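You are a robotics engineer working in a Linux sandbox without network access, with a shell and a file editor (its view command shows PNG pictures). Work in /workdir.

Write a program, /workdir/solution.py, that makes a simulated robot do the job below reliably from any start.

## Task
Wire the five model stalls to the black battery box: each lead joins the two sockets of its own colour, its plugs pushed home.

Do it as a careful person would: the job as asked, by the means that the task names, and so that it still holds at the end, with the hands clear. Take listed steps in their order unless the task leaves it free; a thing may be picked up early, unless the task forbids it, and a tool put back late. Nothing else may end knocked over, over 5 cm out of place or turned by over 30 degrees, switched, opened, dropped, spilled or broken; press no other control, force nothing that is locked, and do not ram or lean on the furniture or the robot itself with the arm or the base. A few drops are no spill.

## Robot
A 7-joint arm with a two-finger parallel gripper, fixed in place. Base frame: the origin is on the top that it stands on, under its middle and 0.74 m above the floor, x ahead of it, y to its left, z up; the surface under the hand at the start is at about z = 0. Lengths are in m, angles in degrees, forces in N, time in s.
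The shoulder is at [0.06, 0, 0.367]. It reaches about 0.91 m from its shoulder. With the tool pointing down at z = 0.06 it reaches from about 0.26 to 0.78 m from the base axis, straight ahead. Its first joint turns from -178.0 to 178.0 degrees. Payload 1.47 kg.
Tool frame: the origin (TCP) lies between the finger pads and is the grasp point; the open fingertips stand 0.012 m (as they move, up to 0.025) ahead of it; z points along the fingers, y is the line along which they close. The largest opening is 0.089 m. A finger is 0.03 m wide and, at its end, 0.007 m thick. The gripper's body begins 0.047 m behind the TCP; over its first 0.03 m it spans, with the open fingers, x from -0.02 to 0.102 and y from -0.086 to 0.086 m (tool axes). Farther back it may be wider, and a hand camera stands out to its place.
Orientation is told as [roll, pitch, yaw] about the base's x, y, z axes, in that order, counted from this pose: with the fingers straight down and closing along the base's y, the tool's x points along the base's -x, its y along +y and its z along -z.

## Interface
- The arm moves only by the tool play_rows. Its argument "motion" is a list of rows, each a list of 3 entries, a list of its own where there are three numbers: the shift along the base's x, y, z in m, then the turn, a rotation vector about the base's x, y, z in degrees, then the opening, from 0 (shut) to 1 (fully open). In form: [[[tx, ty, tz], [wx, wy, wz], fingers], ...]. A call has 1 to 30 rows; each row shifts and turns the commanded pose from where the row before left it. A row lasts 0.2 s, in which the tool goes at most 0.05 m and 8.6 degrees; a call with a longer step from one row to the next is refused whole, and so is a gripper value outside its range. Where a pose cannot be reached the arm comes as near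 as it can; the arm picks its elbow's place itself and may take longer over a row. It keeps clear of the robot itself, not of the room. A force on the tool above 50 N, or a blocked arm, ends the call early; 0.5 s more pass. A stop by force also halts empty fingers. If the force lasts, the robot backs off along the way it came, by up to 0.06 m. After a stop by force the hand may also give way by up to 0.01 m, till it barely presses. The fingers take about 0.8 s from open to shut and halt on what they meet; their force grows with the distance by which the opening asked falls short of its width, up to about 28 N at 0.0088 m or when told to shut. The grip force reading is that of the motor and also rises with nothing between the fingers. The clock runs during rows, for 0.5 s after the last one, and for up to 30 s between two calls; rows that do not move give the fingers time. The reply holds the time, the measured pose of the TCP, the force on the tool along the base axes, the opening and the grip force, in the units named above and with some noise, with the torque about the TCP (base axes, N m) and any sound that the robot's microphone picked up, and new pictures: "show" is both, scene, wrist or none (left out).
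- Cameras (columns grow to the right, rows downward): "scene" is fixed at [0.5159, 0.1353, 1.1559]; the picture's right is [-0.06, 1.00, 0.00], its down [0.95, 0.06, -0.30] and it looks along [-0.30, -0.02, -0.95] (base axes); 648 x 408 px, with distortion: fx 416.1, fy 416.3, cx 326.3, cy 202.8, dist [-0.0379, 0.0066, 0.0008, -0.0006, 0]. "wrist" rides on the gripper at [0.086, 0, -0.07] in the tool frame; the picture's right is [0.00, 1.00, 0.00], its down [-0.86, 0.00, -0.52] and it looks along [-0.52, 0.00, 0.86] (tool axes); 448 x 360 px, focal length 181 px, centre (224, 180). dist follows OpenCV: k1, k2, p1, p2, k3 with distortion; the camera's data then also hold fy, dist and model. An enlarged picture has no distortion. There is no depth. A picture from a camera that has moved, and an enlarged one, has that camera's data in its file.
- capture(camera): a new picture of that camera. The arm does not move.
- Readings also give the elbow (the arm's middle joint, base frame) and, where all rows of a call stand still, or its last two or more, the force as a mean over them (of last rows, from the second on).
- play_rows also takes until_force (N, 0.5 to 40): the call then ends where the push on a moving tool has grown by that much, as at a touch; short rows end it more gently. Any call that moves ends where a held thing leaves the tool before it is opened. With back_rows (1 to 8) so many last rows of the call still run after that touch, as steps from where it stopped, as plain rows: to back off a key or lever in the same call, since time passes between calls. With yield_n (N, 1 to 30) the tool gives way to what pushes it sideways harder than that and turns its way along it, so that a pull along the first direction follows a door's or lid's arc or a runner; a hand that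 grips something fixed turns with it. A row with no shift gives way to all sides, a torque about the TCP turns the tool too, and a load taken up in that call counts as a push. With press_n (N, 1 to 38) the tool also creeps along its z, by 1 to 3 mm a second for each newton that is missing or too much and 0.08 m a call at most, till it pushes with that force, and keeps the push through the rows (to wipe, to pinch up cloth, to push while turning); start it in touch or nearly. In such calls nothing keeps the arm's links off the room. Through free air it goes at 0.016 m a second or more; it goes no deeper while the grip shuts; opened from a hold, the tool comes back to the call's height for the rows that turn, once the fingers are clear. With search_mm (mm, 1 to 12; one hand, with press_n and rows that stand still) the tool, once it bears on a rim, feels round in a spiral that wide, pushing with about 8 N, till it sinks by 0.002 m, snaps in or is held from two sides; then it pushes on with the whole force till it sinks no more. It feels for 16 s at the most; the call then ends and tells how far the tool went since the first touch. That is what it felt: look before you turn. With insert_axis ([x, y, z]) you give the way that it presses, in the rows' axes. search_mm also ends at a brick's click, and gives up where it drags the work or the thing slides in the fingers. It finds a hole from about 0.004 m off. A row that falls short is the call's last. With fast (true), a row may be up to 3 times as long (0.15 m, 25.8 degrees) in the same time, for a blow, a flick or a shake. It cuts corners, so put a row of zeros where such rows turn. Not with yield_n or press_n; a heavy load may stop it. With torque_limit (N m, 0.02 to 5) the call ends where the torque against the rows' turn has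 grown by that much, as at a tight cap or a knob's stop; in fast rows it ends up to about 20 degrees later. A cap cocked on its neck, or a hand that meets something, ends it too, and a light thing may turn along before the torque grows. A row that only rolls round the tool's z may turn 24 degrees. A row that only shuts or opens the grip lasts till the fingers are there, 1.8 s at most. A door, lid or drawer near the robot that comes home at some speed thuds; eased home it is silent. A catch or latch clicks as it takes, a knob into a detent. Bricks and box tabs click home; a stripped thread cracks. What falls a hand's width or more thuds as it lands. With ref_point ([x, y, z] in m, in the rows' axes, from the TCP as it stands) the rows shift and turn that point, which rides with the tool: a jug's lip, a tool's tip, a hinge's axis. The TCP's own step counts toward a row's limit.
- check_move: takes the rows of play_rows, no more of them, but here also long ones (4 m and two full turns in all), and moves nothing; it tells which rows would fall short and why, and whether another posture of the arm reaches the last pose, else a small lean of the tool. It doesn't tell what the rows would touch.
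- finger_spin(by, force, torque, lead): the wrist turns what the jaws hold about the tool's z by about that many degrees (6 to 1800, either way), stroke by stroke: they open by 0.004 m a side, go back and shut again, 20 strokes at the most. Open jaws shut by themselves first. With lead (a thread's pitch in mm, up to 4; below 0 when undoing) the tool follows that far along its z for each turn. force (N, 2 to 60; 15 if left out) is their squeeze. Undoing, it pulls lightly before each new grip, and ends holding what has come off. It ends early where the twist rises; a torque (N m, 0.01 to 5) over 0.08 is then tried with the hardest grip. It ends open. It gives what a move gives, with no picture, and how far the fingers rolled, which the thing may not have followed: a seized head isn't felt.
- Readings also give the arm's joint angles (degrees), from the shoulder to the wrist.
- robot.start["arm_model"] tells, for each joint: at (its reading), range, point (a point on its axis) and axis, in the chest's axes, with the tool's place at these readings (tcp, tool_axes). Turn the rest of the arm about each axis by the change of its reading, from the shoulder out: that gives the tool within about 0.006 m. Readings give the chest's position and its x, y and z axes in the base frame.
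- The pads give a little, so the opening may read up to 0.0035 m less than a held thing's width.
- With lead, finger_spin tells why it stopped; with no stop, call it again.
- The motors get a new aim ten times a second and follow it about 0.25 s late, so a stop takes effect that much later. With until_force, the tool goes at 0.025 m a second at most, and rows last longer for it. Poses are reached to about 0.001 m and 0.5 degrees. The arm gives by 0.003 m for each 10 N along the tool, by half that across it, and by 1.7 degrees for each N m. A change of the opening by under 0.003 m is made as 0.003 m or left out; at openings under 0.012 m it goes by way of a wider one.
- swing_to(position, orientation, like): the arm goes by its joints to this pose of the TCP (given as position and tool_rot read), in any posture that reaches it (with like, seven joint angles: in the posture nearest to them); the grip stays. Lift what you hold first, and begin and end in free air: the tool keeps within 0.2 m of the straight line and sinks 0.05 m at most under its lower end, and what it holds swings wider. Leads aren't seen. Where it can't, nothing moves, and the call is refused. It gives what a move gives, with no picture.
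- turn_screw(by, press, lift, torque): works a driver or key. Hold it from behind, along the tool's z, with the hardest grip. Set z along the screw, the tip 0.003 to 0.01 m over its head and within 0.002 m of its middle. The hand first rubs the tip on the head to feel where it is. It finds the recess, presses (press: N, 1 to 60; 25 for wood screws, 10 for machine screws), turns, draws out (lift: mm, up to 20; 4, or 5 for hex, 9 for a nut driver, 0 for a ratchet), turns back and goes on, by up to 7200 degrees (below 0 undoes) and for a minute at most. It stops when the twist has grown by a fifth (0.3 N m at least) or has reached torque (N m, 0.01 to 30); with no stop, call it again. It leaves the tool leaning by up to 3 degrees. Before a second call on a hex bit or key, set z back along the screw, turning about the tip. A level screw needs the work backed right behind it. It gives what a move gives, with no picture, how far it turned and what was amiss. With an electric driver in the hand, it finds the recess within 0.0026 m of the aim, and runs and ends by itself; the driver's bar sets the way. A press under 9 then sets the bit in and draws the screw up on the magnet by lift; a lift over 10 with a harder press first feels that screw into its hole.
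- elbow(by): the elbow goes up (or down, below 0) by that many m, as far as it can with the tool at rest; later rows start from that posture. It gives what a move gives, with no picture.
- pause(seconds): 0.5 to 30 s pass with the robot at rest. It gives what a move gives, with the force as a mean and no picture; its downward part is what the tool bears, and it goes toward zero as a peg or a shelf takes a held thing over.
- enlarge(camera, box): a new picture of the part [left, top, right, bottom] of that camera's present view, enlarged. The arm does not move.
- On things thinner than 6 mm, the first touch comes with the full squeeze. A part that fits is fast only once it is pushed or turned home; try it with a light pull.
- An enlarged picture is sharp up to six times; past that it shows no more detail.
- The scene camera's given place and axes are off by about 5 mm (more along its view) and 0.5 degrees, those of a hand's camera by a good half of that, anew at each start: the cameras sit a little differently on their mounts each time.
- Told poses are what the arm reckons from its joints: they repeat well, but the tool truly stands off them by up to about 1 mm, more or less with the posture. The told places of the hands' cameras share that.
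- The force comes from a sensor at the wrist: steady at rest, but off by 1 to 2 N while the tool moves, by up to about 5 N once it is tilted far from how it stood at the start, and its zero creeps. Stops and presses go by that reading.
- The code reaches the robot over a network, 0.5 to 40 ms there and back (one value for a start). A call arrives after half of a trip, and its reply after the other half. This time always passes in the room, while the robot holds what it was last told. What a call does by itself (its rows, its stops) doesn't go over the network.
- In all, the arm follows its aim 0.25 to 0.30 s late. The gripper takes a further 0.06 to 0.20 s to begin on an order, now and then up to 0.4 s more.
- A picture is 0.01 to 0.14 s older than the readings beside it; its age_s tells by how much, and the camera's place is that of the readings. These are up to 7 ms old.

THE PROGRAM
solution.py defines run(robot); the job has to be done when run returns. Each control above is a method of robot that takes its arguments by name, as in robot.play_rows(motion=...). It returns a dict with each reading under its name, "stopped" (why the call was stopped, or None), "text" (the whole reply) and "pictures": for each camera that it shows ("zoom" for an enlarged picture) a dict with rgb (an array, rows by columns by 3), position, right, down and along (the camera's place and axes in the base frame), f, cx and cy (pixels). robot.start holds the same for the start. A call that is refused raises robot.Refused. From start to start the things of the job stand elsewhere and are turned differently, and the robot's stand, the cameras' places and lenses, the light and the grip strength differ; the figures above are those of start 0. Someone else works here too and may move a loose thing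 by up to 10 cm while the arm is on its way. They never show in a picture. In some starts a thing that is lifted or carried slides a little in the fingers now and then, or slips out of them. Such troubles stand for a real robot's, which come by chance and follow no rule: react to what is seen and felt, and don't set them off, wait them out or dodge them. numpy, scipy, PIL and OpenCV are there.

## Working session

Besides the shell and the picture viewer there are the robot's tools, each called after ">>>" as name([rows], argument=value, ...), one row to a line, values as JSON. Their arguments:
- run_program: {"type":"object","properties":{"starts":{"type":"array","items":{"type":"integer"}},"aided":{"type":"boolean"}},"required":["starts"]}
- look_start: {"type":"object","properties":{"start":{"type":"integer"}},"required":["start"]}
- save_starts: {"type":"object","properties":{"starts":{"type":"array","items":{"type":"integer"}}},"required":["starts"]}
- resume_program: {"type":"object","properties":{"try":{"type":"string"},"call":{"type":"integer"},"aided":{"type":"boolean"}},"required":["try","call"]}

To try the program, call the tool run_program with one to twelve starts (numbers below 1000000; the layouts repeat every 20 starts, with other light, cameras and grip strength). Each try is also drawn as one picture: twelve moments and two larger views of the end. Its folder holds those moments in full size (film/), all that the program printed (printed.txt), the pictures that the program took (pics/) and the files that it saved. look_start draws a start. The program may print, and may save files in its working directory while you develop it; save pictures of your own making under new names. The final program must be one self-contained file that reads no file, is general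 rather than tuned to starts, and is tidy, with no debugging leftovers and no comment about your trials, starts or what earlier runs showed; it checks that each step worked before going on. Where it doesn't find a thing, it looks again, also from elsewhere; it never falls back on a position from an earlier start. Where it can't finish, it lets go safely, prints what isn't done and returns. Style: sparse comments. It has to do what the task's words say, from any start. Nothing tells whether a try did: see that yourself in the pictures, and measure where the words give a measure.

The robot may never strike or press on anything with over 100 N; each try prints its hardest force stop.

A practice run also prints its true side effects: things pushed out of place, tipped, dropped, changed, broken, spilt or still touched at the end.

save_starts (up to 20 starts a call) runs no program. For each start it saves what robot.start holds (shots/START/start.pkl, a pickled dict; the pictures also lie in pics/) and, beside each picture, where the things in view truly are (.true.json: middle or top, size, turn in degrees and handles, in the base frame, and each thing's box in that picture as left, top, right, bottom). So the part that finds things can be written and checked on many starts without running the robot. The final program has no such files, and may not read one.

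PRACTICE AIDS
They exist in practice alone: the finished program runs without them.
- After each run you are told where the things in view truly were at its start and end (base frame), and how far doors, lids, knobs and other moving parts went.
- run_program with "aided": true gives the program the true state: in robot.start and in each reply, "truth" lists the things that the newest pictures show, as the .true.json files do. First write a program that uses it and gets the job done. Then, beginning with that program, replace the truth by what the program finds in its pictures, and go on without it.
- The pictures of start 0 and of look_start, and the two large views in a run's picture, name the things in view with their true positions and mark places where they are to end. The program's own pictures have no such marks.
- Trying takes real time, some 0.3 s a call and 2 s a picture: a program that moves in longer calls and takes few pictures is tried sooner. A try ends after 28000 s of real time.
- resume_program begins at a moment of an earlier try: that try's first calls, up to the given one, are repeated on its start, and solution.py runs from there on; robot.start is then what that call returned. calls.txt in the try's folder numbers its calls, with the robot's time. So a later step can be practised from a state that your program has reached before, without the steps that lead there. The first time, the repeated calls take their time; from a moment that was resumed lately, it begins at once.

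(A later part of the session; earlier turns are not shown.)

```bash
cd /workdir && cat src/see.py src/world.py
```

```text
COLOURS = ("white", "red", "yellow", "green", "blue")
LENS = np.array([0.086, 0.0, -0.07])


def ramp(x, zero, one):
    return np.clip((x - zero) / (one - zero), 0.0, 1.0)


def corners(x, y, z):
    return np.array([[a, b, c] for a in x for b in y for c in z])


def disc(radius, size=None):
    n = int(np.ceil(size or radius))
    r = np.hypot(*np.mgrid[-n:n + 1, -n:n + 1])
    return np.float32(np.clip(radius + 0.5 - r, 0, 1))


def ring_mean(image, inner, outer):
    kernel = disc(outer) - (disc(inner, outer) if inner else 0)
    return cv2.filter2D(image, -1, kernel / kernel.sum(), borderType=cv2.BORDER_CONSTANT)


def tints_of(rgb, scale):
    """How much each pixel looks like each lead colour, from 0 to 1; `scale` is in pixels per metre."""
    rgb = cv2.GaussianBlur(np.float32(rgb) / 255, (0, 0), 0.6)
    red, green, blue = cv2.split(rgb)
    hue, sat, val = cv2.split(cv2.cvtColor(rgb, cv2.COLOR_RGB2HSV))
    hue = (hue + 60) % 360 - 60
    lit = ramp(val * sat, 0.06, 0.12)
    # Overexposed wood turns yellow and then white, but unlike a plug's highlight it does so over a wide area.
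    clipped = ramp(green, 0.94, 0.98)
    glare = ramp(cv2.blur(clipped, (int(0.07 * scale) + 1,) * 2), 0.18, 0.28)
    pale = ramp(red, 0.96, 0.99) * ramp(blue - 0.6 * green, 0, 0.06)
    yellow = lit * ramp(hue + 30 * (sat - 0.4), 43, 49) * ramp(hue, 85, 72) * ramp(sat, 0.2, 0.3)
    return {
        "white": ramp(sat, 0.27, 0.15) * ramp(val, 0.45, 0.58) * (1 - glare * clipped * ramp(blue, 0.97, 0.92)),
        "red": lit * ramp(hue - 20 * (sat - 0.6), 11, 6) * ramp(hue, -30, -20) * ramp(sat, 0.33, 0.45),
        "yellow": np.maximum(yellow * (1 - pale), clipped * pale * (1 - glare) * ramp(blue, 0.94, 0.9)),
        "green": lit * ramp(hue, 72, 90) * ramp(hue, 152, 142) * ramp(sat, 0.15, 0.25),
        "blue": lit * ramp(hue, 195, 207) * ramp(hue, 255, 242) * ramp(sat, 0.22, 0.36),
    }


def finger_boxes(opening):
    """Boxes (x, y, z ranges in the tool frame) that hold the finger on the +y side."""
    half = opening / 2
    tip = 0.025 - 0.013 * (opening / 0.089) ** 2
    return [((-0.0155, 0.0155), (half, half + 0.0075), (tip - 0.046, tip)),
            ((-0.009, 0.009), (half, half + 0.0145), (tip - 0.046, tip - 0.008)),
            ((-0.013, 0.013), (half, half + 0.026), (tip - 0.06, tip - 0.038)),
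            ((-0.012, 0.012), (half, 0.062 + 0.27 * opening), (tip - 0.09, tip - 0.06))]


class View:
    """A picture of the hand camera, with the camera's place corrected by `mount`."""

    def __init__(self, picture, tcp, tool, opening, mount):
        self.rgb = picture["rgb"]
        self.tcp, self.tool, self.opening = tcp, tool, opening
        self.told_origin = np.array(picture["position"], float)
        self.told_axes = np.column_stack([picture[k] for k in ("right", "down", "along")])
        self.f = picture["f"]
        self.centre = np.array([picture["cx"], picture["cy"]]) - 0.5
        self.set_mount(mount)
        self.clear = self.clear_of_hand()
        self.tints = {c: t * self.clear for c, t in tints_of(self.rgb, self.f / max(self.origin[2], 0.14)).items()}

    def set_mount(self, mount):
        self.origin = self.told_origin + self.told_axes @ mount[:3]
        self.axes = self.told_axes @ Rotation.from_rotvec(mount[3:]).as_matrix()

    def depth(self, points):
        return (points - self.origin) @ self.axes[:, 2]

    def project(self, points):
        d = (points - self.origin) @ self.axes
        return self.centre + self.f * d[..., :2] / np.maximum(d[..., 2:], 0.004)

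    def ray(self, pixel):
        d = (np.asarray(pixel, float) - self.centre) / self.f
        return unit(d @ self.axes[:, :2].T + self.axes[:, 2])

    def on_level(self, pixel, z):
        ray = self.ray(pixel)
        return self.origin + ray * (z - self.origin[2]) / ray[..., 2:]

    def sample(self, image, points):
        pixel = np.float32(self.project(points))
        shape = pixel.shape[:-1]
        pixel = pixel.reshape(1, -1, 2) if len(shape) != 2 else pixel
        return cv2.remap(image, pixel[..., 0], pixel[..., 1], cv2.INTER_LINEAR).reshape(shape + image.shape[2:])

    def clear_of_hand(self):
        clear = np.ones(self.rgb.shape[:2], np.float32)
        boxes = [corners(*b) * [1, s, 1] for b in finger_boxes(self.opening) for s in (-1, 1)]
        for box in boxes + [corners((-0.03, 0.028), (-0.058, 0.058), (-0.075, -0.044))]:
            pixel = np.clip(self.project(self.tcp + box @ self.tool.T), -5000, 5000)
            cv2.fillConvexPoly(clear, cv2.convexHull(np.int32(pixel)), 0.0)
        return clear


def grid(low, high, cell, z):
    x, y = np.meshgrid(np.arange(low[0], high[0], cell), np.arange(low[1], high[1], cell), indexing="ij")
    return np.dstack([x, y, np.full_like(x, z)])


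def plan_view(views, layer, points):
    """Mean of a layer of the views at the points, over the views that show each point."""
    total = sum(v.sample((layer(v).T * v.clear.T).T, points) for v in views)
    seen = sum(v.sample(v.clear, points) for v in views)
    return (total.T / np.maximum(seen, 0.5).T).T


# The model in its own frame: x from the battery box to the stalls, y along the rows.
SLOTS = np.arange(-2, 3)
BOX_HOLES = np.array([[-0.070, 0.052 * k, 0.042] for k in SLOTS])
STALL_HOLES = np.array([[0.010, 0.064 * k, 0.028] for k in SLOTS])
HOLES = np.vstack([BOX_HOLES, STALL_HOLES])
ROOFS = np.array([[0.073, 0.064 * k, 0.075] for k in SLOTS])


def placed(points, pose):
    c, s = np.cos(pose[2]), np.sin(pose[2])
    return points @ np.array([[c, s, 0], [-s, c, 0], [0, 0, 1]]) + [pose[0], pose[1], 0.0]


def unplaced(points, pose):
    return placed(points - [pose[0], pose[1], 0.0], (0.0, 0.0, -pose[2]))


def find_model(views):
    """Rough pose of the model, from its rows of coloured rings, blocks and roofs, and how well it fits."""
    low, high, cell = np.array([-0.05, -0.6]), np.array([0.7, 0.7]), 0.003
    parts = []
    for spots, inner, outer, rim in ((BOX_HOLES, 0.006, 0.012, 0.024), (STALL_HOLES, 0, 0.014, 0.03),
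                                     (ROOFS, 0, 0.025, 0.05)):
        points = grid(low, high, cell, spots[0, 2])
        answers = []
        for colour in COLOURS:
            tint = plan_view(views, lambda v: v.tints[colour], points)
            answers.append(ring_mean(tint, inner / cell, outer / cell)
                           - ring_mean(tint, 1.35 * outer / cell, rim / cell))
        parts.append((spots, np.pad(np.clip(np.max(answers, 0), 0, 0.7), 60)))
    rows, cols = points.shape[:2]
    best = (0.0, None)
    for yaw in np.radians(np.arange(-90, 90, 1.5)):
        score = np.zeros((rows, cols), np.float32)
        for spots, answer in parts:
            for i, j in np.int32(np.round(placed(spots, (0, 0, yaw))[:, :2] / cell)) + 60:
                score += answer[i:i + rows, j:j + cols]
        i, j = np.unravel_index(score.argmax(), score.shape)
        if score[i, j] / 15 > best[0]:
            best = (score[i, j] / 15, np.array([*(low + cell * np.array([i, j])), yaw]))
    return best[1], best[0]


def find_hole(view, place, on_box, reach):
    """The socket's centre, on the level of `place` and within `reach` of it, or None."""
    cell = 0.0004
    span = (0.017 if on_box else 0.009) / cell
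    n = int(np.ceil(span)) + int(reach / cell)
    points = grid((-n, -n), (n + 1, n + 1), 1, 0) * cell + place
    rgb = view.sample(np.float32(view.rgb), points)
    if on_box:
        feature = rgb.max(2)
        pattern = disc(0.012 / cell, span) - disc(0.0063 / cell, span)
    else:
        middle = rgb[n - 25:n + 26, n - 25:n + 26].reshape(-1, 3)
        feature = np.minimum(np.linalg.norm(rgb - np.median(middle, 0), axis=2), 70).astype(np.float32)
        pattern = disc(0.0037 / cell, span)
    match = cv2.matchTemplate(feature, pattern, cv2.TM_CCOEFF_NORMED)
    i, j = np.unravel_index(match.argmax(), match.shape)
    if match[i, j] < 0.6 or not (0 < i < len(match) - 1 and 0 < j < len(match) - 1):
        return None
    fine = [(a - c) / (2 * (a - 2 * b + c) - 1e-9) for a, b, c in (match[i - 1:i + 2, j], match[i, j - 1:j + 2])]
    found = place + cell * np.array([i + fine[0] - len(match) // 2, j + fine[1] - len(match) // 2, 0])
    around = found + span * cell * heading(np.arange(0, 360, 45))
    return found if view.sample(view.clear, around).min() > 0.5 else None


def sight_holes(views, pose, reach, skip=()):
    sights = []
    for view in views:
        for k, place in enumerate(placed(HOLES, pose)):
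            found = None if k in skip else find_hole(view, place, k < 5, reach)
            if found is not None:
                sights.append((view, k, view.project(found)))
    return sights


def misses(sights, holes):
    return np.array([(v.project(holes[k]) - pixel) * v.depth(holes[k]) / v.f for v, k, pixel in sights])


BOARD = 0.014
STAND = [((-0.2, 0.133), (-0.14, 0.215), 0.10), ((-0.15, -0.05), (0.118, 0.218), 2.0),
         ((-0.01, 0.13), (-0.07, 0.07), 2.0)]
BASE = ((-0.105, 0.105), (-0.165, 0.165), 0.016)
PARTS = ([((-0.095, -0.045), (-0.135, 0.135), 0.042)]
         + [((x - 0.016, x + 0.016), (y - 0.016, y + 0.016), z) for x, y, z in STALL_HOLES]
         + [((x, 0.10), (-0.157, 0.157), 0.0712 + 0.215 * (x - 0.044)) for x in np.arange(0.044, 0.1, 0.01)])


def skin(box, step):
    """Points on the faces of a box."""
    ticks = [np.linspace(a, b, int(np.ceil((b - a) / step)) + 1) for a, b in box]
    points = corners(*ticks)
    return points[(np.isclose(points, points[0]) | np.isclose(points, points[-1])).any(1)]


def hand_points(opening):
    """Points on the hand and the wrist, in the tool frame."""
    fingers = np.vstack([skin(box, 0.0055) for box in finger_boxes(opening)])
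    lens_axes = np.array([[-0.86, 0, -0.52], [0, 1, 0], [-0.52, 0, 0.86]])
    camera = LENS + skin(((-0.0125, 0.0145), (-0.0125, 0.0125), (-0.031, -0.003)), 0.007) @ lens_axes
    stalk = np.linspace([0.09, 0, -0.095], [0.037, 0, -0.125], 8)
    rim = heading(np.arange(0.0, 360.0, 12.0))
    wrist = [r * rim + [0, 0, z] for r, z in ((0.048, -0.145), (0.05, -0.17), (0.052, -0.2), (0.08, -0.225),
                                               (0.09, -0.26), (0.08, -0.3))]
    return np.vstack([fingers, fingers * [1, -1, 1], camera, stalk, *wrist,
                      skin(((-0.023, 0.023), (-0.052, 0.052), (-0.077, -0.047)), 0.008),
                      skin(((-0.038, 0.038), (-0.052, 0.052), (-0.145, -0.077)), 0.011),
                      skin(((-0.056, -0.033), (-0.025, 0.025), (-0.125, -0.084)), 0.01)])


class Terrain:
    """Heights of what stands on the table: `hard` must not be touched, `soft` is better avoided."""

    LOW, HIGH, CELL, TALL = np.array([-0.3, -0.9]), np.array([0.9, 0.9]), 0.002, 0.3

    def __init__(self, views, model_pose):
        step = 0.006
        points = grid(self.LOW, self.HIGH, step, BOARD)
        hue, sat, _ = cv2.split(cv2.cvtColor(plan_view(views, lambda v: np.float32(v.rgb) / 255, points),
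                                             cv2.COLOR_RGB2HSV))
        near = np.linalg.norm(points[..., :2] - model_pose[:2], axis=2) < 0.6
        table_hue = np.percentile(hue[near & (sat > 0.3) & (hue > 5) & (hue < 45)], 30)
        local = np.abs(unplaced(points, model_pose))
        on_model = (local[..., 0] < BASE[0][1]) & (local[..., 1] < BASE[1][1])
        beside = near & ~on_model & (local[..., 0] < 0.24)
        self.boards = self.rectangles(beside & (hue > table_hue + 5.5) & (hue < 62) & (sat > 0.2), step)
        clutter = np.full(hue.shape, self.TALL, np.float32)
        bare = [self.wood(v, table_hue) for v in views]
        for z in np.arange(0.2, -0.001, -0.01):
            points[..., 2] = z
            clutter[np.max([v.sample(b, points) for v, b in zip(views, bare)], 0) > 0.7] = z
        clutter[(local[..., 0] < 0.15) & (local[..., 1] < 0.21)] = 0
        clutter[(points[..., 0] < 0.16) & (np.abs(points[..., 1] - 0.0375) < 0.21)] = 0
        on_board = np.zeros(hue.shape, np.uint8)
        for board in self.boards:
            cv2.fillConvexPoly(on_board, np.int32(np.round((board - self.LOW) / step)[:, ::-1]), 1)
        clutter[on_board > 0] = 0
        clutter = cv2.morphologyEx(clutter, cv2.MORPH_OPEN, np.ones((4, 4)))
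        beyond = (clutter > 0) & (points[..., 0] > 0.5)
        clutter[int(np.percentile(beyond.argmax(0)[np.abs(points[0, :, 1]) < 0.4], 70)):] = 2.0
        shape = np.int32(np.round((self.HIGH - self.LOW) / self.CELL))
        self.clutter = cv2.resize(cv2.dilate(clutter, np.ones((3, 3))), tuple(shape[::-1]))
        self.build(model_pose, [], [])

    def wood(self, view, table_hue):
        """Where a view shows the bare table or a bare board."""
        hue, sat, val = cv2.split(cv2.cvtColor(np.float32(view.rgb) / 255, cv2.COLOR_RGB2HSV))
        most = np.full(hue.shape, table_hue + 6, np.float32)
        for board in self.boards:
            outline = np.c_[board + 0.015 * unit(board - board.mean(0)), np.full(4, BOARD)]
            cv2.fillConvexPoly(most, np.int32(np.clip(view.project(outline), -5000, 5000)), 70.0)
        return view.clear * ((hue > table_hue - 9) & (hue < most) & (sat > 0.25) & (val > 0.15))

    def rectangles(self, mask, step):
        mask = cv2.morphologyEx(np.uint8(mask), cv2.MORPH_OPEN, np.ones((2, 2)))
        mask = cv2.morphologyEx(mask, cv2.MORPH_CLOSE, np.ones((7, 7)))
        mask = cv2.morphologyEx(mask, cv2.MORPH_OPEN, np.ones((9, 9)))
        found = []
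        for contour in cv2.findContours(mask, cv2.RETR_EXTERNAL, cv2.CHAIN_APPROX_NONE)[0]:
            middle, size, angle = cv2.minAreaRect(contour)
            if 0.1 < min(size) * step and max(size) * step < 0.4:
                found.append(self.LOW + step * cv2.boxPoints((middle, np.add(size, 1), angle))[:, ::-1])
        return found

    def raise_to(self, heights, outline, z):
        mask = np.zeros(heights.shape, np.uint8)
        cv2.fillConvexPoly(mask, cv2.convexHull(np.int32(16 * (outline[:, 1::-1] - self.LOW[::-1]) / self.CELL)),
                           1, shift=4)
        np.maximum(heights, z, out=heights, where=mask > 0)

    def build(self, model_pose, seated, loose):
        """Draws the maps anew, with the sockets that hold a plug and the loose plugs."""
        self.ground = np.zeros_like(self.clutter)
        for board in self.boards:
            self.raise_to(self.ground, board, BOARD)
        self.raise_to(self.ground, placed(corners(*BASE[:2], [0]), model_pose), BASE[2])
        things = self.clutter.copy()
        for x, y, z in STAND:
            self.raise_to(things, corners(x, y, [0]), z)
        for x, y, z in PARTS:
            self.raise_to(things, placed(corners(x, y, [0]), model_pose), z)
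        for plug in loose:
            body = plug.centre + BODY @ plug_frame(plug.axis)
            self.raise_to(things, body, body[:, 2].max())
        cords = np.zeros_like(things)
        square = corners((-1, 1), (-1, 1), [0])
        for hole in placed(HOLES[list(seated)], model_pose):
            self.raise_to(things, hole + 0.0075 * square, hole[2] + 0.039)
            self.raise_to(cords, hole + 0.02 * square, hole[2] + 0.08)
        self.hard = np.maximum(self.ground, things)
        wide = cv2.dilate(things, np.uint8(disc(3.5) > 0.5))
        self.soft = np.maximum(cords, np.where(wide > 0, wide + 0.005, 0))

    def at(self, heights, points):
        index = np.int32((points[..., :2] - self.LOW) / self.CELL + 0.5)
        index = np.clip(index, 0, np.array(heights.shape) - 1)
        return heights[index[..., 0], index[..., 1]]

    def sink(self, cloud, place, turn):
        """How deep the hand would stand in the hard map, and how much of it in the soft one."""
        points = place + cloud @ turn.T
        return ((self.at(self.hard, points) - points[:, 2]).max(),
                np.clip(self.at(self.soft, points) - points[:, 2], 0, 0.02).sum())
```

```bash
cd /workdir && cat src/plug.py src/dev.py
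```

```text
# A plug in its own frame: the origin in the middle of its body, x toward the pin.
Plug = namedtuple("Plug", "centre axis match")
TIP = 0.023
BODY = np.vstack([corners((-a, a), (-b, b), (-c, c)) for a, b, c in
                  ((0.013, 0.0048, 0.0048), (0.0118, 0.006, 0.0048), (0.0118, 0.0048, 0.006))])
RELIEF = np.array([[x, r * np.cos(a), r * np.sin(a)] for x, r in ((-0.012, 0.0036), (-0.029, 0.002))
                   for a in np.radians(np.arange(0, 360, 45))])


def plug_frame(axis):
    across = unit(np.cross(UP, axis) + [1e-9, 0, 0])
    return np.array([axis, across, np.cross(axis, across)])


def outside(pixels, shape):
    """How far each pixel lies outside the convex hull of the shape's pixels."""
    hull = cv2.convexHull(np.float32(shape), returnPoints=False)[:, 0]
    first, second = shape[hull], shape[np.roll(hull, -1)]
    normals = unit((second - first)[:, ::-1] * [1, -1])
    return (pixels @ normals.T - (normals * first).sum(1)).max(1)


class Patch:
    """Samples of one colour in a view, round the place where a plug is sought."""

    def __init__(self, view, tint, usable, place, span=0.036, n=56):
        self.view = view
        self.scale = view.f / view.depth(place)
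        steps = np.linspace(-span, span, n) * self.scale
        pixels = np.float32(np.dstack(np.meshgrid(steps, steps)) + view.project(place))
        smooth = cv2.GaussianBlur(tint, (0, 0), max(0.3, 0.35 * (steps[1] - steps[0])))
        keep = cv2.remap(usable, pixels[..., 0], pixels[..., 1], cv2.INTER_LINEAR) > 0.9
        self.tint = cv2.remap(smooth, pixels[..., 0], pixels[..., 1], cv2.INTER_LINEAR)[keep]
        self.pixels = pixels[keep].astype(float)

    def gap(self, centre, frame):
        return np.minimum(*[outside(self.pixels, self.view.project(centre + part @ frame))
                            for part in (BODY, RELIEF)]) / self.scale

    def misfit(self, centre, frame, blur):
        return ramp(self.gap(centre, frame), blur, -blur) - self.tint

    def match(self, centre, frame):
        """The colour's share inside the outline, less its share just round it."""
        gap = self.gap(centre, frame)
        inner, rim = self.tint[gap < -0.0006], self.tint[(gap > 0.0012) & (gap < 0.007)]
        return inner.mean() - rim.mean() if len(inner) > 50 and len(rim) > 80 else 0.0


def fit_plug(patches, centre, axis, slack=(0.02, 0.02, 0.02, 1.0, 0.3), blurs=(0.003, 0.0012)):
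    """The pose near the given one whose outline fits the patches: centre, axis and match."""
    slack, frame = np.array(slack), plug_frame(axis)

    def pose(x):
        return centre + x[:3], plug_frame(unit(axis + x[3:] @ frame[1:]))

    def residual(x, blur):
        return np.concatenate([p.misfit(*pose(x), blur) for p in patches] + [2 * x / slack])

    x = np.zeros(5)
    for blur in blurs:
        x = least_squares(residual, x, args=(blur,), x_scale=[1, 1, 1, 60, 60], max_nfev=14, ftol=1e-4).x
    centre, frame = pose(x)
    return Plug(centre, frame[0], float(np.mean([p.match(centre, frame) for p in patches])))


def plug_spots(views, tints, around, reach):
    """Places where all the views show a lump of the colour as thick as a plug."""
    cell, levels = 0.002, np.arange(0.006, 0.1, 0.005)
    answers = []
    for z in levels:
        points = grid(around[:2] - reach, around[:2] + reach, cell, z)
        tint = np.min([v.sample(t, points) for v, t in zip(views, tints)], 0)
        answers.append(ring_mean(tint, 0, 2.2) + 0.5 * ring_mean(tint, 2.2, 5.5)
                       - 1.5 * ring_mean(tint, 8.5, 11.5) - z)
    best = np.max(answers, 0)
    peaks = np.argwhere((best == cv2.dilate(best, np.ones((11, 11)))) & (best > 0.7))
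    peaks = sorted(peaks, key=lambda p: -best[p[0], p[1]])[:6]
    return [np.array([*points[i, j, :2], levels[np.argmax([a[i, j] for a in answers])]]) for i, j in peaks]


def find_plugs(views, colour, usable, around, reach):
    """The loose plugs of a colour; `usable` masks out what else has that colour in each view."""
    tints = [v.tints[colour] * u for v, u in zip(views, usable)]
    plugs = []
    for spot in plug_spots(views, tints, around, reach):
        patches = [Patch(v, t, u, spot) for v, t, u in zip(views, tints, usable)]
        axes = heading(np.arange(0.0, 360.0, 20.0))
        axis = min(axes, key=lambda a: sum(np.sum(p.misfit(spot, plug_frame(a), 0.003) ** 2) for p in patches))
        first = fit_plug(patches, spot, axis)
        plug = max(first, fit_plug(patches, first.centre, -first.axis), key=lambda p: p.match)
        if plug.match > 0.55:
            plugs.append(plug)
    kept = []
    for plug in sorted(plugs, key=lambda p: p.centre[2] - p.match):
        if all(np.linalg.norm(v.project(plug.centre) - v.project(p.centre)) * v.depth(p.centre) / v.f > 0.009
               for p in kept for v in views):
            kept.append(plug)
    return kept


import pickle, time
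np.set_printoptions(precision=4, suppress=True, linewidth=220, legacy='1.25') if np.__version__ >= '2' else np.set_printoptions(precision=4, suppress=True, linewidth=220)
TRUTH = {'now': [], 'n': 0, 'call': 0}
def log(*a):
    with open('log.txt', 'a') as f:
        print(*a, file=f)
def true_plugs(colour):
    out = []
    for t in TRUTH['now']:
        if t['name'] == colour + ' plug':
            tilt = np.radians(t['tilt']); ax = -np.cos(tilt) * UP + np.sin(tilt) * heading(t['yaw'] - 90.0)
            out.append((np.array(t['centre']) + 0.001 * ax, ax))
    return out
def plug_error(colour, p):
    T = true_plugs(colour)
    if not T: return ''
    c, ax = min(T, key=lambda t: np.linalg.norm(t[0] - p.centre))
    return f'err{((p.centre - c) * 1000).round(1)}mm {np.degrees(np.arccos(np.clip(abs(ax @ p.axis), -1, 1))):.0f}deg'
def held_log(job, colour, tag):
    a = job.arm
    job.view(a.tcp + a.axes @ np.array([-0.005, 0, 0.028]), 4.0)
    T = true_plugs(colour)
    if T:
        c, ax = min(T, key=lambda t: np.linalg.norm(t[0] - a.tcp)); ax = ax @ a.axes
        if ax[0] < 0 and ax[2] < 0: c = c - 0.002 * (a.axes @ ax); ax = -ax
        log('  held', tag, ((c - a.tcp) @ a.axes * 1000).round(1), round(np.degrees(np.arctan2(ax[0], ax[2]))), 'world', c.round(4), 'pic', TRUTH['n'] - 1)
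def final_log(job):
    T = [t for t in TRUTH['now'] if t['name'].endswith(' plug')]
    out = []
    for c in COLOURS:
        for k in job.sockets[c]:
            h = job.holes()[k]; d = [np.array(t['centre']) - h for t in T if t['name'].startswith(c)]
            d = min(d, key=lambda x: np.linalg.norm(x[:2])) if d else None
            out.append(f"{c}{k}:" + ('?' if d is None else f"{(d[2] - 0.014) * 1000:.0f}" if np.linalg.norm(d[:2]) < 0.005 else 'OUT'))
    log('FINAL', *out, 'cpu', round(time.process_time()))
class Spy:
    def __init__(self, robot):
        self.r = robot; self.start = self.last = robot.start; self.Refused = robot.Refused
    def __getattr__(self, name):
        def call(**kw):
            TRUTH['call'] += 1
            try:
                d = getattr(self.r, name)(**kw)
            except self.Refused as e:
                log('  #', TRUTH['call'], name, 'REFUSED', str(e)[:200]); raise
            if name == 'check_move':
                if d.get('would fall short'): log('  # check', str(d.get('would fall short'))[:200])
            elif name in ('capture', 'enlarge'):
                pic = dict(list(d['pictures'].values())[0]); TRUTH['now'] = d.get('truth') or []
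                e = self.last; pic.update(tcp=np.array(e['position']), R=Rotation.from_euler('xyz', e['tool_rot'], degrees=True).as_matrix() @ TOOL_DOWN, opening=e['opening'], truth=d.get('truth'))
                pickle.dump(pic, open(f"v{TRUTH['n']:03d}.pkl", 'wb')); log('  # pic', TRUTH['n']); TRUTH['n'] += 1
            else:
                self.last = d
                opts = {k: v for k, v in kw.items() if k in ('until_force', 'press_n')}
                log('  #', TRUTH['call'], name[:5], opts or '', d['time'], d['position'], np.round(d['joint angles']).astype(int), d['opening'], d['ft_force'], d.get('heard') or '', (d['stopped'] or '')[:90])
            return d
        return call
```

```bash
cd /workdir && cat src/job.py
```

```text
HIGH = 0.25
CARRY = 0.19
CORD = 0.33
DEPTH = 0.01
OPEN_WIDTH = 0.026
WORK = 30.0
DIRECT = (30.0, 36.0, 42.0, 48.0, 54.0)
FROM_ABOVE = (75.0, 60.0, 90.0, 110.0, -90.0, -70.0, -110.0)

# How a plug sits in the hand: its middle in the tool frame, and its pin's angle from the tool's z toward x.
Hold = namedtuple("Hold", "centre angle")


def hold_at(angle, ahead=None):
    """The hold in which the fingers just clear the ground, their ends that far ahead of the plug's middle.

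    Left to itself it is the deepest hold in which they also clear the socket's face.
    """
    sin, cos = np.sin(np.radians(angle)), np.cos(np.radians(angle))
    along, up = np.array([sin, 0, cos]), np.sign(sin) * np.array([cos, 0, -sin])
    if ahead is None:
        ahead = 0.0095 - 0.015 * abs(sin)
    return Hold(0.0245 * UP - ahead * along - (0.015 * abs(cos) - 0.0053) * up, angle)


def hand_pose(hold, centre, axis):
    """Where the hand is when it holds a plug that lies so: place, side and lean."""
    swing = np.degrees(np.arccos(-axis[..., 2]))
    side, lean = (bearing(axis), swing - hold.angle) if hold.angle > 0 else (bearing(-axis), -swing - hold.angle)
    return centre - tool_axes(side, lean) @ hold.centre, side, lean


def over_socket(hold, hole, side, height):
    """The hand's place when the pin's tip is that high over the hole."""
    return hole + (TIP + height) * UP - tool_axes(side, -hold.angle) @ hold.centre


def lifted(place, z):
    place = np.array(place)
    place[..., 2] = np.maximum(place[..., 2], z)
    return place


def ways(start, ends, anchor, top=CARRY):
    """Up, across and down from one pose (place, side, lean) to each of several: places and turns, steps by ways.

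    The ways bulge outward where the wrist would come near the robot's column, and stay within the cord's length.
    """
    share = np.r_[0, 0, np.linspace(0, 1, 11), 1, 1, 1][:, None]
    turns = tool_axes(start[1] + share * (ends[1] - start[1]), start[2] + share * (ends[2] - start[2]))
    places = lifted(start[0] + share[..., None] * (ends[0] - start[0]), top)
    wrist = places - 0.25 * turns[..., 2] - [0.06, 0, 0]
    bulge = np.sqrt(np.clip(0.28 ** 2 - wrist[..., 1] ** 2, 0, None)) - wrist[..., 0]
    places[2:-2, :, 0] += np.where(np.abs(wrist[..., 1]) < 0.28, np.clip(bulge, 0, 0.14), 0)[2:-2]
    places[-3] = (places[-4] + places[-2]) / 2
    places[0], places[1], places[-1] = start[0] + 0.03 * UP, lifted(start[0], 0.7 * top), ends[0]
    if anchor is not None:
        out = places[1:-2, :, :2] - anchor[:2]
        limit = np.sqrt(CORD ** 2 - (places[1:-2, :, 2:] - anchor[2]) ** 2)
        places[1:-2, :, :2] -= out * np.clip(1 - limit / np.linalg.norm(out, axis=2, keepdims=True), 0, 1)
    return places, turns


class Job:
    def __init__(self, robot):
        self.robot = robot
        self.arm = Arm(robot)
        self.mount = np.zeros(6)
        self.wide = View(robot.start["pictures"]["wrist"], self.arm.tcp, self.arm.axes, self.arm.opening, self.mount)
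        self.shut_hand, self.open_hand = hand_points(0.018), hand_points(OPEN_WIDTH)
        self.pose = self.terrain = None
        self.sockets, self.seated = {}, set()
        self.loose = {colour: [] for colour in COLOURS}
        self.cords, self.expected = {}, {}

    # Moving and looking

    def rise(self):
        arm = self.arm
        for _ in range(3):
            if arm.place[2] > HIGH - 0.005 or arm.line(lifted(arm.place, HIGH)):
                return
            arm.line(arm.place + 0.03 * (UP + unit(arm.place * [1, 1, 0])))
        raise Stuck("the hand cannot be raised")

    def goto(self, place, turn, q):
        """Takes the empty hand up, across by the joints and down again."""
        arm = self.arm
        self.rise()
        top = lifted(place, HIGH)
        q = arm.kin.follow(q[None], top[None], turn[None], 12)[0][0]
        if not arm.swing(top, turn, q):
            middle = arm.kin.forward(0.5 * (arm.q + q)[None])
            arm.swing(lifted(middle[0][0], HIGH + 0.1), middle[1][0], 0.5 * (arm.q + q))
            if not arm.swing(top, turn, q):
                return False
        return top[2] == place[2] or arm.line(place)

    def put_camera(self, spot, sides, lean, offset=0.0):
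        """Brings the hand camera `offset` from the spot, toward the easiest of these sides."""
        sides = np.array(sides, float)
        turns = tool_axes(sides, lean)
        places = spot + offset * heading(sides) - turns @ LENS
        q, cost = self.arm.kin.postures(places, turns)
        cost += 0.25 * np.abs(q - self.arm.q).max(2)
        cost += 20 * np.clip(0.26 - np.linalg.norm((places - 0.25 * turns[:, :, 2])[:, :2] - [0.06, 0], axis=1), 0, 1)
        if self.terrain:
            cost += [np.inf if self.terrain.sink(self.open_hand, p, t)[0] > -0.03 else 0 for p, t in zip(places, turns)]
        for k in np.argsort(cost.min(0))[:4]:
            if np.isfinite(cost[:, k].min()) and self.goto(places[k], turns[k], q[cost[:, k].argmin(), k]):
                return
        raise Stuck("the camera cannot be brought there")

    def view(self, around=None, zoom=1.0):
        arm, wide = self.arm, self.wide
        if around is None:
            picture = self.robot.capture(camera="wrist")["pictures"]["wrist"]
        else:
            size = np.array(wide.rgb.shape[1::-1])
            box = np.round(size / zoom)
            middle = wide.project(wide.tcp + wide.tool @ arm.axes.T @ (around - arm.tcp))
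            corner = np.clip(np.round(middle - box / 2), 0, size - box)
            picture = self.robot.enlarge(camera="wrist", box=[int(x) for x in (*corner, *(corner + box))])
            picture = picture["pictures"]["zoom"]
        return View(picture, arm.tcp, arm.axes, arm.opening, self.mount)

    def stereo(self, around, zoom, afresh=False):
        """Two enlarged views of a place, a hand's length apart: aslant, or `afresh` from above and another side."""
        arm = self.arm
        arm.set_width(0.0887)
        if afresh:
            sides = side_and_lean(arm.turn)[0] + np.array([-120, -90, -60, 60, 90, 120])
            self.put_camera(np.array([*around[:2], 0.36]), sides, 16.0, 0.02)
        else:
            self.put_camera(np.array([*around[:2], 0.34]), np.arange(-165, 180, 30), 0.0, 0.12)
        middle, views = arm.place.copy(), []
        for way in (-1, 1):
            arm.line(middle + way * 0.08 * arm.turn[:, 1])
            views.append(self.view(np.array([*around[:2], 0.02]), zoom))
        return views

    # The model

    def holes(self):
        return placed(HOLES, self.pose)

    def redraw(self, but=None):
        self.terrain.build(self.pose, self.seated, [p for plugs in self.loose.values() for p in plugs if p is not but])

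    def survey(self):
        views = []
        for spot, sides, lean in (((0.28, 0.14, 0.43), (120, 135), 31), ((0.4, 0.27, 0.46), (65, 80), 40),
                                  ((0.4, -0.27, 0.46), (-65, -80), 40), ((0.28, -0.1, 0.43), (-120, -135), 31)):
            self.put_camera(np.array(spot), sides, lean)
            views.append(self.view())
        self.pose, score = find_model(views)
        log('model', self.pose, score)  # DEV
        if score < 0.35:
            raise Stuck("the model is not to be seen")
        self.terrain = Terrain(views, self.pose)
        return views

    def calibrate(self, views):
        """Finds the camera's true mount and the model's exact pose from the sockets."""
        middle = placed(np.array([-0.03, 0, 0.03]), self.pose)
        for side in (-75, 75):
            self.put_camera(middle + 0.11 * heading(side) + 0.29 * UP, (side - 15, side, side + 15), 0.0)
            views.append(self.view(middle, 1.8))
        sights = sight_holes(views, self.pose, 0.012)
        if len(sights) < 15:
            raise Stuck("too few sockets are seen")

        def residual(x):
            for view in views:
                view.set_mount(x[:6])
            weights = [[1 / max(0.0003, 0.3 * v.depth(middle) / v.f)] for v, _, _ in sights]
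            return np.r_[(misses(sights, placed(HOLES, x[6:])) * weights).ravel(), x[:3] / 0.003, x[3:6] / 0.005]

        x = least_squares(residual, np.r_[self.mount, self.pose], loss="soft_l1", x_scale=0.001).x
        log('calibrate', len(sights), x, np.percentile(np.abs(residual(x)), [50, 90, 100]))  # DEV
        self.mount, self.pose = x[:6], x[6:]
        for view in views + [self.wide]:
            view.set_mount(self.mount)
        rings = self.holes()[:, None] + 0.0095 * heading(np.arange(0.0, 360.0, 20.0))
        shares = np.array([plan_view(views, lambda v: v.tints[c], rings).mean(1) for c in COLOURS])
        box, stall = (linear_sum_assignment(-shares[:, k:k + 5])[1] + k for k in (0, 5))
        self.sockets = {c: (int(b), int(s)) for c, b, s in zip(COLOURS, box, stall)}
        log('sockets', self.sockets)  # DEV

    def track(self, views, reach=0.008):
        """Corrects the model's pose by the empty sockets in the views; gives the ones that were seen."""
        sights = sight_holes(views, self.pose, reach, self.seated)
        if sights:
            def residual(x):
                weights = [[1 / (0.003 * v.depth(self.holes()[k]))] for v, k, _ in sights]
                return np.r_[(misses(sights, placed(HOLES, x)) * weights).ravel(), (x - self.pose) / [0.004, 0.004, 0.02]]

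            pose = least_squares(residual, self.pose, loss="cauchy", x_scale=[1, 1, 10]).x
            good = np.linalg.norm(misses(sights, placed(HOLES, pose)), axis=1) < 0.0015
            log('track', [k for _, k, _ in sights], good.sum(), (pose - self.pose) * 1000)  # DEV
            self.pose = pose
            sights = [s for s, ok in zip(sights, good) if ok]
        return sights

    # Loose plugs

    def usable(self, view, colour):
        """The part of a view in which this colour can only belong to a loose lead."""
        mask = view.clear.copy()
        box, stall = self.sockets[colour]
        y = HOLES[stall, 1]
        parts = [HOLES[box] + 0.0135 * heading(np.arange(0.0, 360.0, 30.0)),
                 HOLES[stall] + corners((-0.018, 0.018), (-0.018, 0.018), (-0.012, 0.001)),
                 corners((0.043, 0.06), (y - 0.028, y + 0.028), (0.016, 0.04)),
                 corners((0.042,), (y - 0.031, y + 0.031), (0.064, 0.072)).tolist()
                 + corners((0.102,), (y - 0.031, y + 0.031), (0.075, 0.084)).tolist()]
        parts += [HOLES[k] + corners((-0.009, 0.009), (-0.009, 0.009), (0, 0.036)) for k in (box, stall)
                  if k in self.seated]
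        if colour == "white":
            parts.append(corners((0.044, 0.06), (-0.155, 0.155), (0.016, 0.04)))
        for part in parts:
            pixels = np.clip(view.project(placed(np.array(part), self.pose)), -5000, 5000)
            cv2.fillConvexPoly(mask, cv2.convexHull(np.int32(np.round(pixels))), 0.0)
        return mask

    def plugs_in(self, views, colour, around):
        """Notes where the views show a lead's loose plugs and its cord."""
        plugs = find_plugs(views, colour, [self.usable(v, colour) for v in views], around, 0.24)
        plugs = [p for p in plugs if self.terrain.at(self.terrain.clutter, p.centre) < 0.035]
        log('plugs', colour, [(p.centre.round(3), round(bearing(p.axis)), round(np.degrees(p.axis[2])), round(p.match, 2), plug_error(colour, p)) for p in plugs])  # DEV
        if plugs:
            self.loose[colour] = [self.settled(p) for p in plugs[:len(self.empty(colour))]]
            self.expected[colour] = middle = np.mean([p.centre for p in self.loose[colour]], 0)
            points = grid(middle[:2] - 0.22, middle[:2] + 0.22, 0.002, BOARD + 0.002)
            self.cords[colour] = points[np.min([v.sample(v.tints[colour], points) for v in views], 0) > 0.5]
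        return bool(plugs)

    def settled(self, plug):
        """The plug laid flat on the ground, if it was seen about so."""
        ground = self.terrain.at(self.terrain.ground, plug.centre + np.outer([-0.013, 0, 0.013], plug.axis))
        if np.ptp(ground) == 0 and -0.007 < plug.centre[2] - ground[0] - 0.006 < 0.003 and abs(plug.axis[2]) < 0.2:
            return Plug(np.array([*plug.centre[:2], ground[0] + 0.006]), heading(bearing(plug.axis)), plug.match)
        return plug

    def empty(self, colour):
        return [k for k in self.sockets[colour] if k not in self.seated]

    def anchor(self, colour):
        """Where the cord leaves the plug that is home already, if one is."""
        for k in self.sockets[colour]:
            if k in self.seated:
                return self.holes()[k] + 0.04 * UP
        return None

    def find(self, colour):
        """Looks for the loose plugs of a lead where they should be, then farther afield."""
        aims = [self.expected[colour]] * 2 if colour in self.expected else []
        aims += list(placed(np.array([[0, y, 0] for y in (0, 0.25, -0.25)] + [[0.17, y, 0] for y in (0.17, -0.17)]
                                     + [[0, 0.42, 0], [0, -0.42, 0]]), self.pose))
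        for n, aim in enumerate(aims):
            try:
                views = self.stereo(aim, 2.0 if n == 0 else 1.6, afresh=n > 0)
            except Stuck:
                continue
            if self.plugs_in(views, colour, aim):
                return self.loose[colour]
        raise Stuck(f"no loose {colour} plug is to be seen")

    # Planning

    def grasps(self, plug, hold):
        """The clear and reachable ways to take a plug so: cost, pose and posture."""
        place, side, lean = hand_pose(hold, plug.centre, plug.axis)
        turn = tool_axes(side, lean)
        hard, soft = self.terrain.sink(self.open_hand, place, turn)
        log('grasp', hold.angle, round(side), round(lean), round(hard, 4), round(soft, 3))  # DEV
        if hard > 0.003:
            return []
        place = place + max(hard, 0) * UP
        up = np.linspace(place, lifted(place, HIGH), 4)[:, None]
        q, cost = self.arm.kin.postures(place[None], turn[None])
        best_by_wind = {q[k, 0, 6] > 0: q[k, 0] for k in np.argsort(-cost[:, 0]) if np.isfinite(cost[k, 0])}
        found = []
        for posture in best_by_wind.values():
            strain = self.arm.kin.track(posture, up, np.tile(turn, (4, 1, 1, 1)))[1][0]
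            if np.isfinite(strain):
                found.append((0.5 * strain + soft + 400 * max(hard, 0), (place, side, lean), posture))
        return sorted(found, key=lambda grasp: grasp[0])

    def clear_sides(self, hold, socket):
        """The sides from which the hand can push a plug home: sides, the hand's places and costs."""
        sides = np.arange(-180.0, 180.0, 5.0)
        ends = over_socket(hold, self.holes()[socket], sides, -DEPTH)
        hard, soft = np.array([self.terrain.sink(self.shut_hand, p, t)
                               for p, t in zip(ends, tool_axes(sides, -hold.angle))]).T
        return sides[hard < -0.001], ends[hard < -0.001], soft[hard < -0.001]

    def carries(self, start, q, hold, socket, anchor):
        """The clear and reachable ways to bring a held plug over a socket, best first: cost and poses."""
< truncated lines 302-319 >
...arange(0.0, 360.0, 30.0)) for r in (0.014, 0.028)])
        spots = spots[(terrain.at(terrain.hard, floor) == np.float32(spots[:, 2:])).all(1)]
        for c, cord in self.cords.items():
            if c != colour and len(self.empty(c)) and len(cord):
                spots = spots[cKDTree(cord[:, :2]).query(spots[:, :2])[0] > 0.022]
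        return spots + 0.006 * UP

    def shifts(self, colour, hold, work, socket, other):
        """Ways to lay the held plug down where it can be gripped in the hold `work`, best first."""
        terrain, kin, start = self.terrain, self.arm.kin, self.here()
        spots = self.free_spots(colour, other)
        bend = np.tile(np.arange(-75.0, 76.0, 15.0), len(spots))
        spots = np.repeat(spots, 11, 0)
        axes = heading(bearing(spots - other) + bend)
        places, sides, leans = hand_pose(work, spots, axes)
        turns = tool_axes(sides, leans)
        hard, soft = np.reshape([terrain.sink(self.open_hand[::5], p, t) for p, t in zip(places, turns)], (-1, 2)).T
        turned = wrap(bearing(np.sign(hold.angle) * axes) - start[1])
        slack = np.clip(0.25 - np.linalg.norm((spots - other)[:, :2], axis=1), 0, 1)
        cost = (10 * soft + 2 * np.linalg.norm(spots - start[0], axis=1) + (turned / 200) ** 2 + (bend / 50) ** 2
                + (slack / 0.05) ** 2)
        keep = [k for k in np.argsort(cost) if hard[k] < 0.0005][:300]
        ready_sides, ready, ready_cost = self.clear_sides(work, socket)
        if not keep or not len(ready):
            return []
        ready_q, strain = kin.postures(ready, tool_axes(ready_sides, -work.angle))
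        laid_q, laid_strain = kin.postures(places[keep], turns[keep])
        wind = np.degrees(laid_q[..., 6, None] - ready_q[..., 6].ravel())
        onward = (0.5 * (strain + 2 * ready_cost).ravel() + (wind / 150) ** 2).min(2)
        cost[keep] += (0.5 * laid_strain + onward).min(0)
        keep = np.tile(sorted(keep, key=lambda k: cost[k])[:40], 2)
        cost, turned = cost[keep], turned[keep]
        turned[len(keep) // 2:] -= np.copysign(360, turned[len(keep) // 2:])
        cost[len(keep) // 2:] += 2
        ends, _, leans = hand_pose(hold, spots[keep], axes[keep])
        way = whole = ways(start, (ends, start[1] + turned, leans), self.anchor(colour))
        if hold.angle > 0:
            share = np.linspace(0, 1, 4)[:, None]
            whole = (np.r_[way[0], ends + share[..., None] * (places[keep] - ends)],
                     np.r_[way[1], tool_axes(sides[keep], leans + share * (90 - work.angle - leans))])
        cost += 0.3 * kin.track(self.arm.q, *whole)[1]
        cost += [np.inf if terrain.sink(self.open_hand, p, t)[0] > 0.002 else 0 for p, t in zip(ends, way[1][-1])]
        log('shifts', work.angle, [(spots[keep][k].round(3), int(bearing(axes[keep][k])), int(bend[keep][k]), int(turned[k]), round(cost[k], 1)) for k in np.argsort(cost)[:1]])  # DEV
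        return [(cost[k], list(zip(way[0][:, k], way[1][:, k]))) for k in np.argsort(cost) if np.isfinite(cost[k])]

    def direct_plan(self, plug, socket, anchor, most):
        """The cheapest grasp, up to that cost, from which the plug goes straight to the socket."""
        best = None
        for angle in DIRECT:
            hold, extra = hold_at(angle), (angle - WORK) / 15
            for cost, pose, q in self.grasps(plug, hold) if extra + 1 < most else []:
                if cost + extra + 1 < most:
                    for more, _ in self.carries(pose, q, hold, socket, anchor)[:1]:
                        if cost + extra + more < most:
                            best, most = (hold, pose, q), cost + extra + more
        log('direct', most)  # DEV
        return best

    def shifting_plan(self, plug):
        """The cheapest grasp from above."""
        plans = []
        for angle in FROM_ABOVE:
            extra = abs(angle - 75) / 60
            if not plans or min(plan[0] for plan in plans) > extra + 0.5:
                aheads = (0.009, 0.0, -0.009) if abs(angle) == 90 else (np.copysign(0.009, 90 - abs(angle)), 0.0)
                holds = [hold_at(angle, ahead) for ahead in aheads]
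                plans += [(cost + extra + n, hold, pose, q) for n, hold in enumerate(holds)
                          for cost, pose, q in self.grasps(plug, hold)]
        return min(plans, key=lambda plan: plan[0])[1:] if plans else None

    # Handling

    def here(self):
        return (self.arm.place, *side_and_lean(self.arm.turn))

    def sight(self, colour, plug, zoom=2.5, rise=0.0005):
        """The plug's pose from one close view, its slope taken as known and its height as known to `rise`."""
        view = self.view(plug.centre, zoom)
        patch = Patch(view, view.tints[colour], self.usable(view, colour), plug.centre)
        seen = fit_plug([patch], plug.centre, plug.axis, (0.02, 0.02, rise, 1.0, 0.01), (0.006, 0.003, 0.0012))
        log('sight', ((seen.centre - plug.centre) * 1000).round(1), round(wrap(bearing(seen.axis) - bearing(plug.axis))), round(seen.match, 2), plug_error(colour, seen))  # DEV
        if seen.match < 0.4:
            raise Stuck(f"the {colour} plug is no longer where it was seen")
        return seen

    def close_on(self, plug, hold, over):
        """Comes down on a plug from that height, feels for the ground and shuts; gives the hold it got."""
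        arm = self.arm
        place, side, lean = hand_pose(hold, plug.centre, plug.axis)
        turn = tool_axes(side, lean)
        hard = self.terrain.sink(self.open_hand, place, turn)[0]
        if hard > 0.004:
            raise Stuck("there is no room round the plug")
        low = place + max(hard, 0) * UP
        if not arm.play([(low + z * UP, turn) for z in sorted({over, min(over, 0.007)})[::-1]], step=0.015):
            raise Stuck("the hand was stopped over the plug")
        touched = not arm.line(low - 0.003 * UP, step=0.002, until_force=3)
        arm.line(arm.place + 0.0008 * UP if touched else low)
        log('touch', touched, ((arm.tcp - place) * 1000).round(1))  # DEV
        if not 0.0095 < arm.fingers(0.0) < 0.0135:
            raise Stuck("the fingers missed the plug")
        short = arm.tcp[2] - place[2]
        return hold._replace(centre=hold.centre - short * turn[2]) if short > 0.002 else hold

    def pick(self, colour, plug, hold, pose, q):
        self.arm.set_width(OPEN_WIDTH)
        if not self.goto(pose[0] + 0.06 * UP, tool_axes(*pose[1:]), q):
            raise Stuck(f"the hand cannot be brought over the {colour} plug")
        return self.close_on(self.sight(colour, plug), hold, 0.03)

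    def regrip(self, colour, hold, work):
        """Sets the plug down and, with the fingers kept close beside it, tilts the hand to the hold `work`."""
        arm = self.arm
        axis = heading(side_and_lean(arm.turn)[0])
        plug = Plug(arm.place + arm.turn @ hold.centre, axis * np.sign(hold.angle), 1.0)
        plug.centre[2] = self.terrain.at(self.terrain.ground, plug.centre) + 0.006
        self.expected[colour] = plug.centre
        if not arm.line(arm.place - 0.014 * UP, step=0.002, until_force=2.5):
            arm.line(arm.place + 0.0005 * UP)
        if hold.angle < 0:
            raise Stuck(f"the {colour} plug was laid down to be taken the other way round")
        arm.fingers(0.0132)
        poses = [hand_pose(hold_at(a, 0.015 * np.sin(np.radians(a)) - 0.002), plug.centre + 0.001 * UP, axis)
                 for a in np.linspace(min(hold.angle, 90), work.angle, 6)]
        if not arm.play([(place, tool_axes(side, lean)) for place, side, lean in poses]):
            raise Stuck("the hand was stopped as it tilted")
        held_log(self, colour, 'tilted')  # DEV
        seen = self.sight(colour, plug, 3.0, 0.02)
        shift = seen.centre - plug.centre
        if abs(wrap(bearing(seen.axis) - bearing(axis))) > 17 or np.linalg.norm(shift) > 0.013:
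            raise Stuck(f"the {colour} plug sprang away")
        seen = self.sight(colour, plug, 3.0)
        arm.set_width(0.0165)
        return self.close_on(plug._replace(centre=plug.centre + (seen.centre - plug.centre) @ axis * axis), work, 0.002)

    def let_go(self):
        self.arm.fingers(0.02)
        self.rise()

    def run_way(self, colour, options, short):
        """Follows the best way that is in the arm's reach, ending that much above its end."""
        arm = self.arm
        for k in sorted({*range(4), *range(4, 24, 3)}):
            if k < len(options) and arm.in_reach(options[k][1]):
                *poses, (place, turn) = options[k][1]
                done = arm.play(poses + [(place + short * UP, turn)] if short else poses)
                if arm.opening < 0.009:
                    self.expected[colour] = arm.tcp * [1, 1, 0]
                    raise Stuck(f"the {colour} plug slipped out of the fingers")
                if not done:
                    raise Stuck("the arm was stopped on its way")
                return True
        return False

    def push_home(self, touch):
        """Feels the pin into the hole and pushes till the plug has snapped in and goes no farther."""
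        arm = self.arm
        arm.heard = ""
        arm.line(touch - 0.006 * UP, step=0.002, until_force=6)
        log('contact', ((arm.tcp - touch) * 1000).round(1), arm.heard)  # DEV
        if arm.tcp[2] > touch[2] - 0.0025:
            reply = arm.still(10, press_n=10, search_mm=5, insert_axis=[0, 0, -1])
            arm.rebase()
            log('search', ((arm.tcp - touch) * 1000).round(1), arm.heard, str(reply["stopped"])[:90])  # DEV
        force = 16
        while force < 40:
            before, snapped = arm.tcp[2], "snap" in arm.heard
            arm.line(np.array([*arm.place[:2], touch[2] - 0.014 - force / 4000]), step=0.001, until_force=force)
            arm.rebase()
            log('push', force, ((arm.tcp - touch) * 1000).round(1), arm.heard)  # DEV
            if snapped and before - arm.tcp[2] < 0.0007:
                return True
            force += 2 if "snap" in arm.heard else 10
        return "snap" in arm.heard

    def plug_in(self, colour, hold, socket):
        """From high over the socket; true if the plug is home, else the hand is up again with it."""
        arm = self.arm
        sights = self.track([self.view(self.holes()[socket], 1.6)])
        held_log(self, colour, 'high')  # DEV
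        side = side_and_lean(arm.turn)[0]
        if not arm.line(over_socket(hold, self.holes()[socket], side, 0.05)):
            raise Stuck("the hand was stopped over the socket")
        self.track([self.view(self.holes()[socket], 1.6)])
        touch = over_socket(hold, self.holes()[socket], side, 0.0)
        if not arm.play([(touch + 0.02 * UP, arm.turn), (touch + 0.007 * UP, arm.turn)], step=0.015):
            raise Stuck("the hand was stopped over the socket")
        held_log(self, colour, 'prepush')  # DEV
        home = self.push_home(touch)
        held_log(self, colour, 'pushed')  # DEV
        if not home:
            arm.line(touch + 0.03 * UP, step=0.004)
        return home

    def step(self, colour, tries):
        """Takes one loose plug of a lead to its socket."""
        plugs = sorted(self.find(colour), key=lambda p: np.linalg.norm(p.centre[:2] - self.pose[:2]))
        plug, holes, anchor = plugs[0], self.holes(), self.anchor(colour)
        other = anchor if anchor is not None else plugs[1].centre if plugs[1:] else plug.centre - 0.1 * plug.axis
        # The first plug lies well for any socket, so it goes to the one that is hemmed in more.
        socket = min(self.empty(colour), key=lambda k: 0.1 * (abs(SLOTS[k % 5]) == 2) + 0.1 * np.linalg.norm(holes[k] - other))
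        self.redraw(but=plug)
        plan = self.direct_plan(plug, socket, anchor, 7.0 + 4 * tries)
        ready = plan is not None
        plan = plan or self.shifting_plan(plug)
        if plan is None:
            raise Stuck(f"the {colour} plug lies out of the fingers' reach")
        log('plan', socket, ready, plan[0].angle, np.degrees(plan[2]).round())  # DEV
        hold = self.pick(colour, plug, *plan)
        held_log(self, colour, 'gripped')  # DEV
        for _ in range(3):
            if ready and self.run_way(colour, self.carries(self.here(), self.arm.q, hold, socket, anchor), 0):
                if self.plug_in(colour, hold, socket):
                    self.seated.add(socket)
                    self.loose[colour] = []
                    away = other - holes[socket]
                    self.expected[colour] = holes[socket] + away * min(1, 0.25 / np.linalg.norm(away))
                    return
                print(f"the {colour} plug did not go home")
            options = []
            for work in map(hold_at, (WORK, 42.0)):
                if not options or options[0][0] > 5:
                    more = self.shifts(colour, hold, work, socket, other)
                    if more and (not options or more[0][0] + 1 < options[0][0]):
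                        options, chosen = more, work
            if not self.run_way(colour, options, 0.01):
                break
            ready, hold = True, self.regrip(colour, hold, chosen)
            held_log(self, colour, 'regripped')  # DEV
        raise Stuck(f"the arm finds no way with the {colour} plug")

    def order(self):
        """Board by board, the lead nearest to the model first, so that none is dragged over another."""
        across = {c: unplaced(self.expected[c], self.pose)[1] if c in self.expected else 1.0 for c in COLOURS}
        crowd = {c: sum(y * across[c] > 0 for y in across.values()) for c in COLOURS}
        return sorted(COLOURS, key=lambda c: (crowd[c], abs(across[c])))

    def work(self):
        self.calibrate(self.survey())
        for board in sorted(self.terrain.boards, key=lambda b: -b[:, 1].mean()):
            middle = np.array([*board.mean(0), 0.0])
            for afresh in (False, True):
                views = self.stereo(middle, 1.6, afresh)
                for colour in COLOURS:
                    if len(self.loose[colour]) < 2:
                        self.plugs_in(views, colour, middle)
                here = [c for c in self.expected if np.linalg.norm(self.expected[c] - middle) < 0.2]
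                if len(here) >= round(cv2.contourArea(np.float32(board)) / 0.025):
                    break
        for colour in self.order():
            tries = 0
            while self.empty(colour) and tries < 4:
                log('=====', colour, self.arm.state['time'])  # DEV
                try:
                    self.step(colour, tries)
                except Stuck as trouble:
                    tries += 1
                    print(trouble)
                    log('STUCK', trouble)  # DEV
                self.let_go()


def run(robot):
    robot = Spy(robot)  # DEV
    job = Job(robot)
    job.work()
    job.stereo(np.array([*job.pose[:2], 0]), 1.8)  # DEV
    final_log(job)  # DEV
    print("seated", len(job.seated))
```

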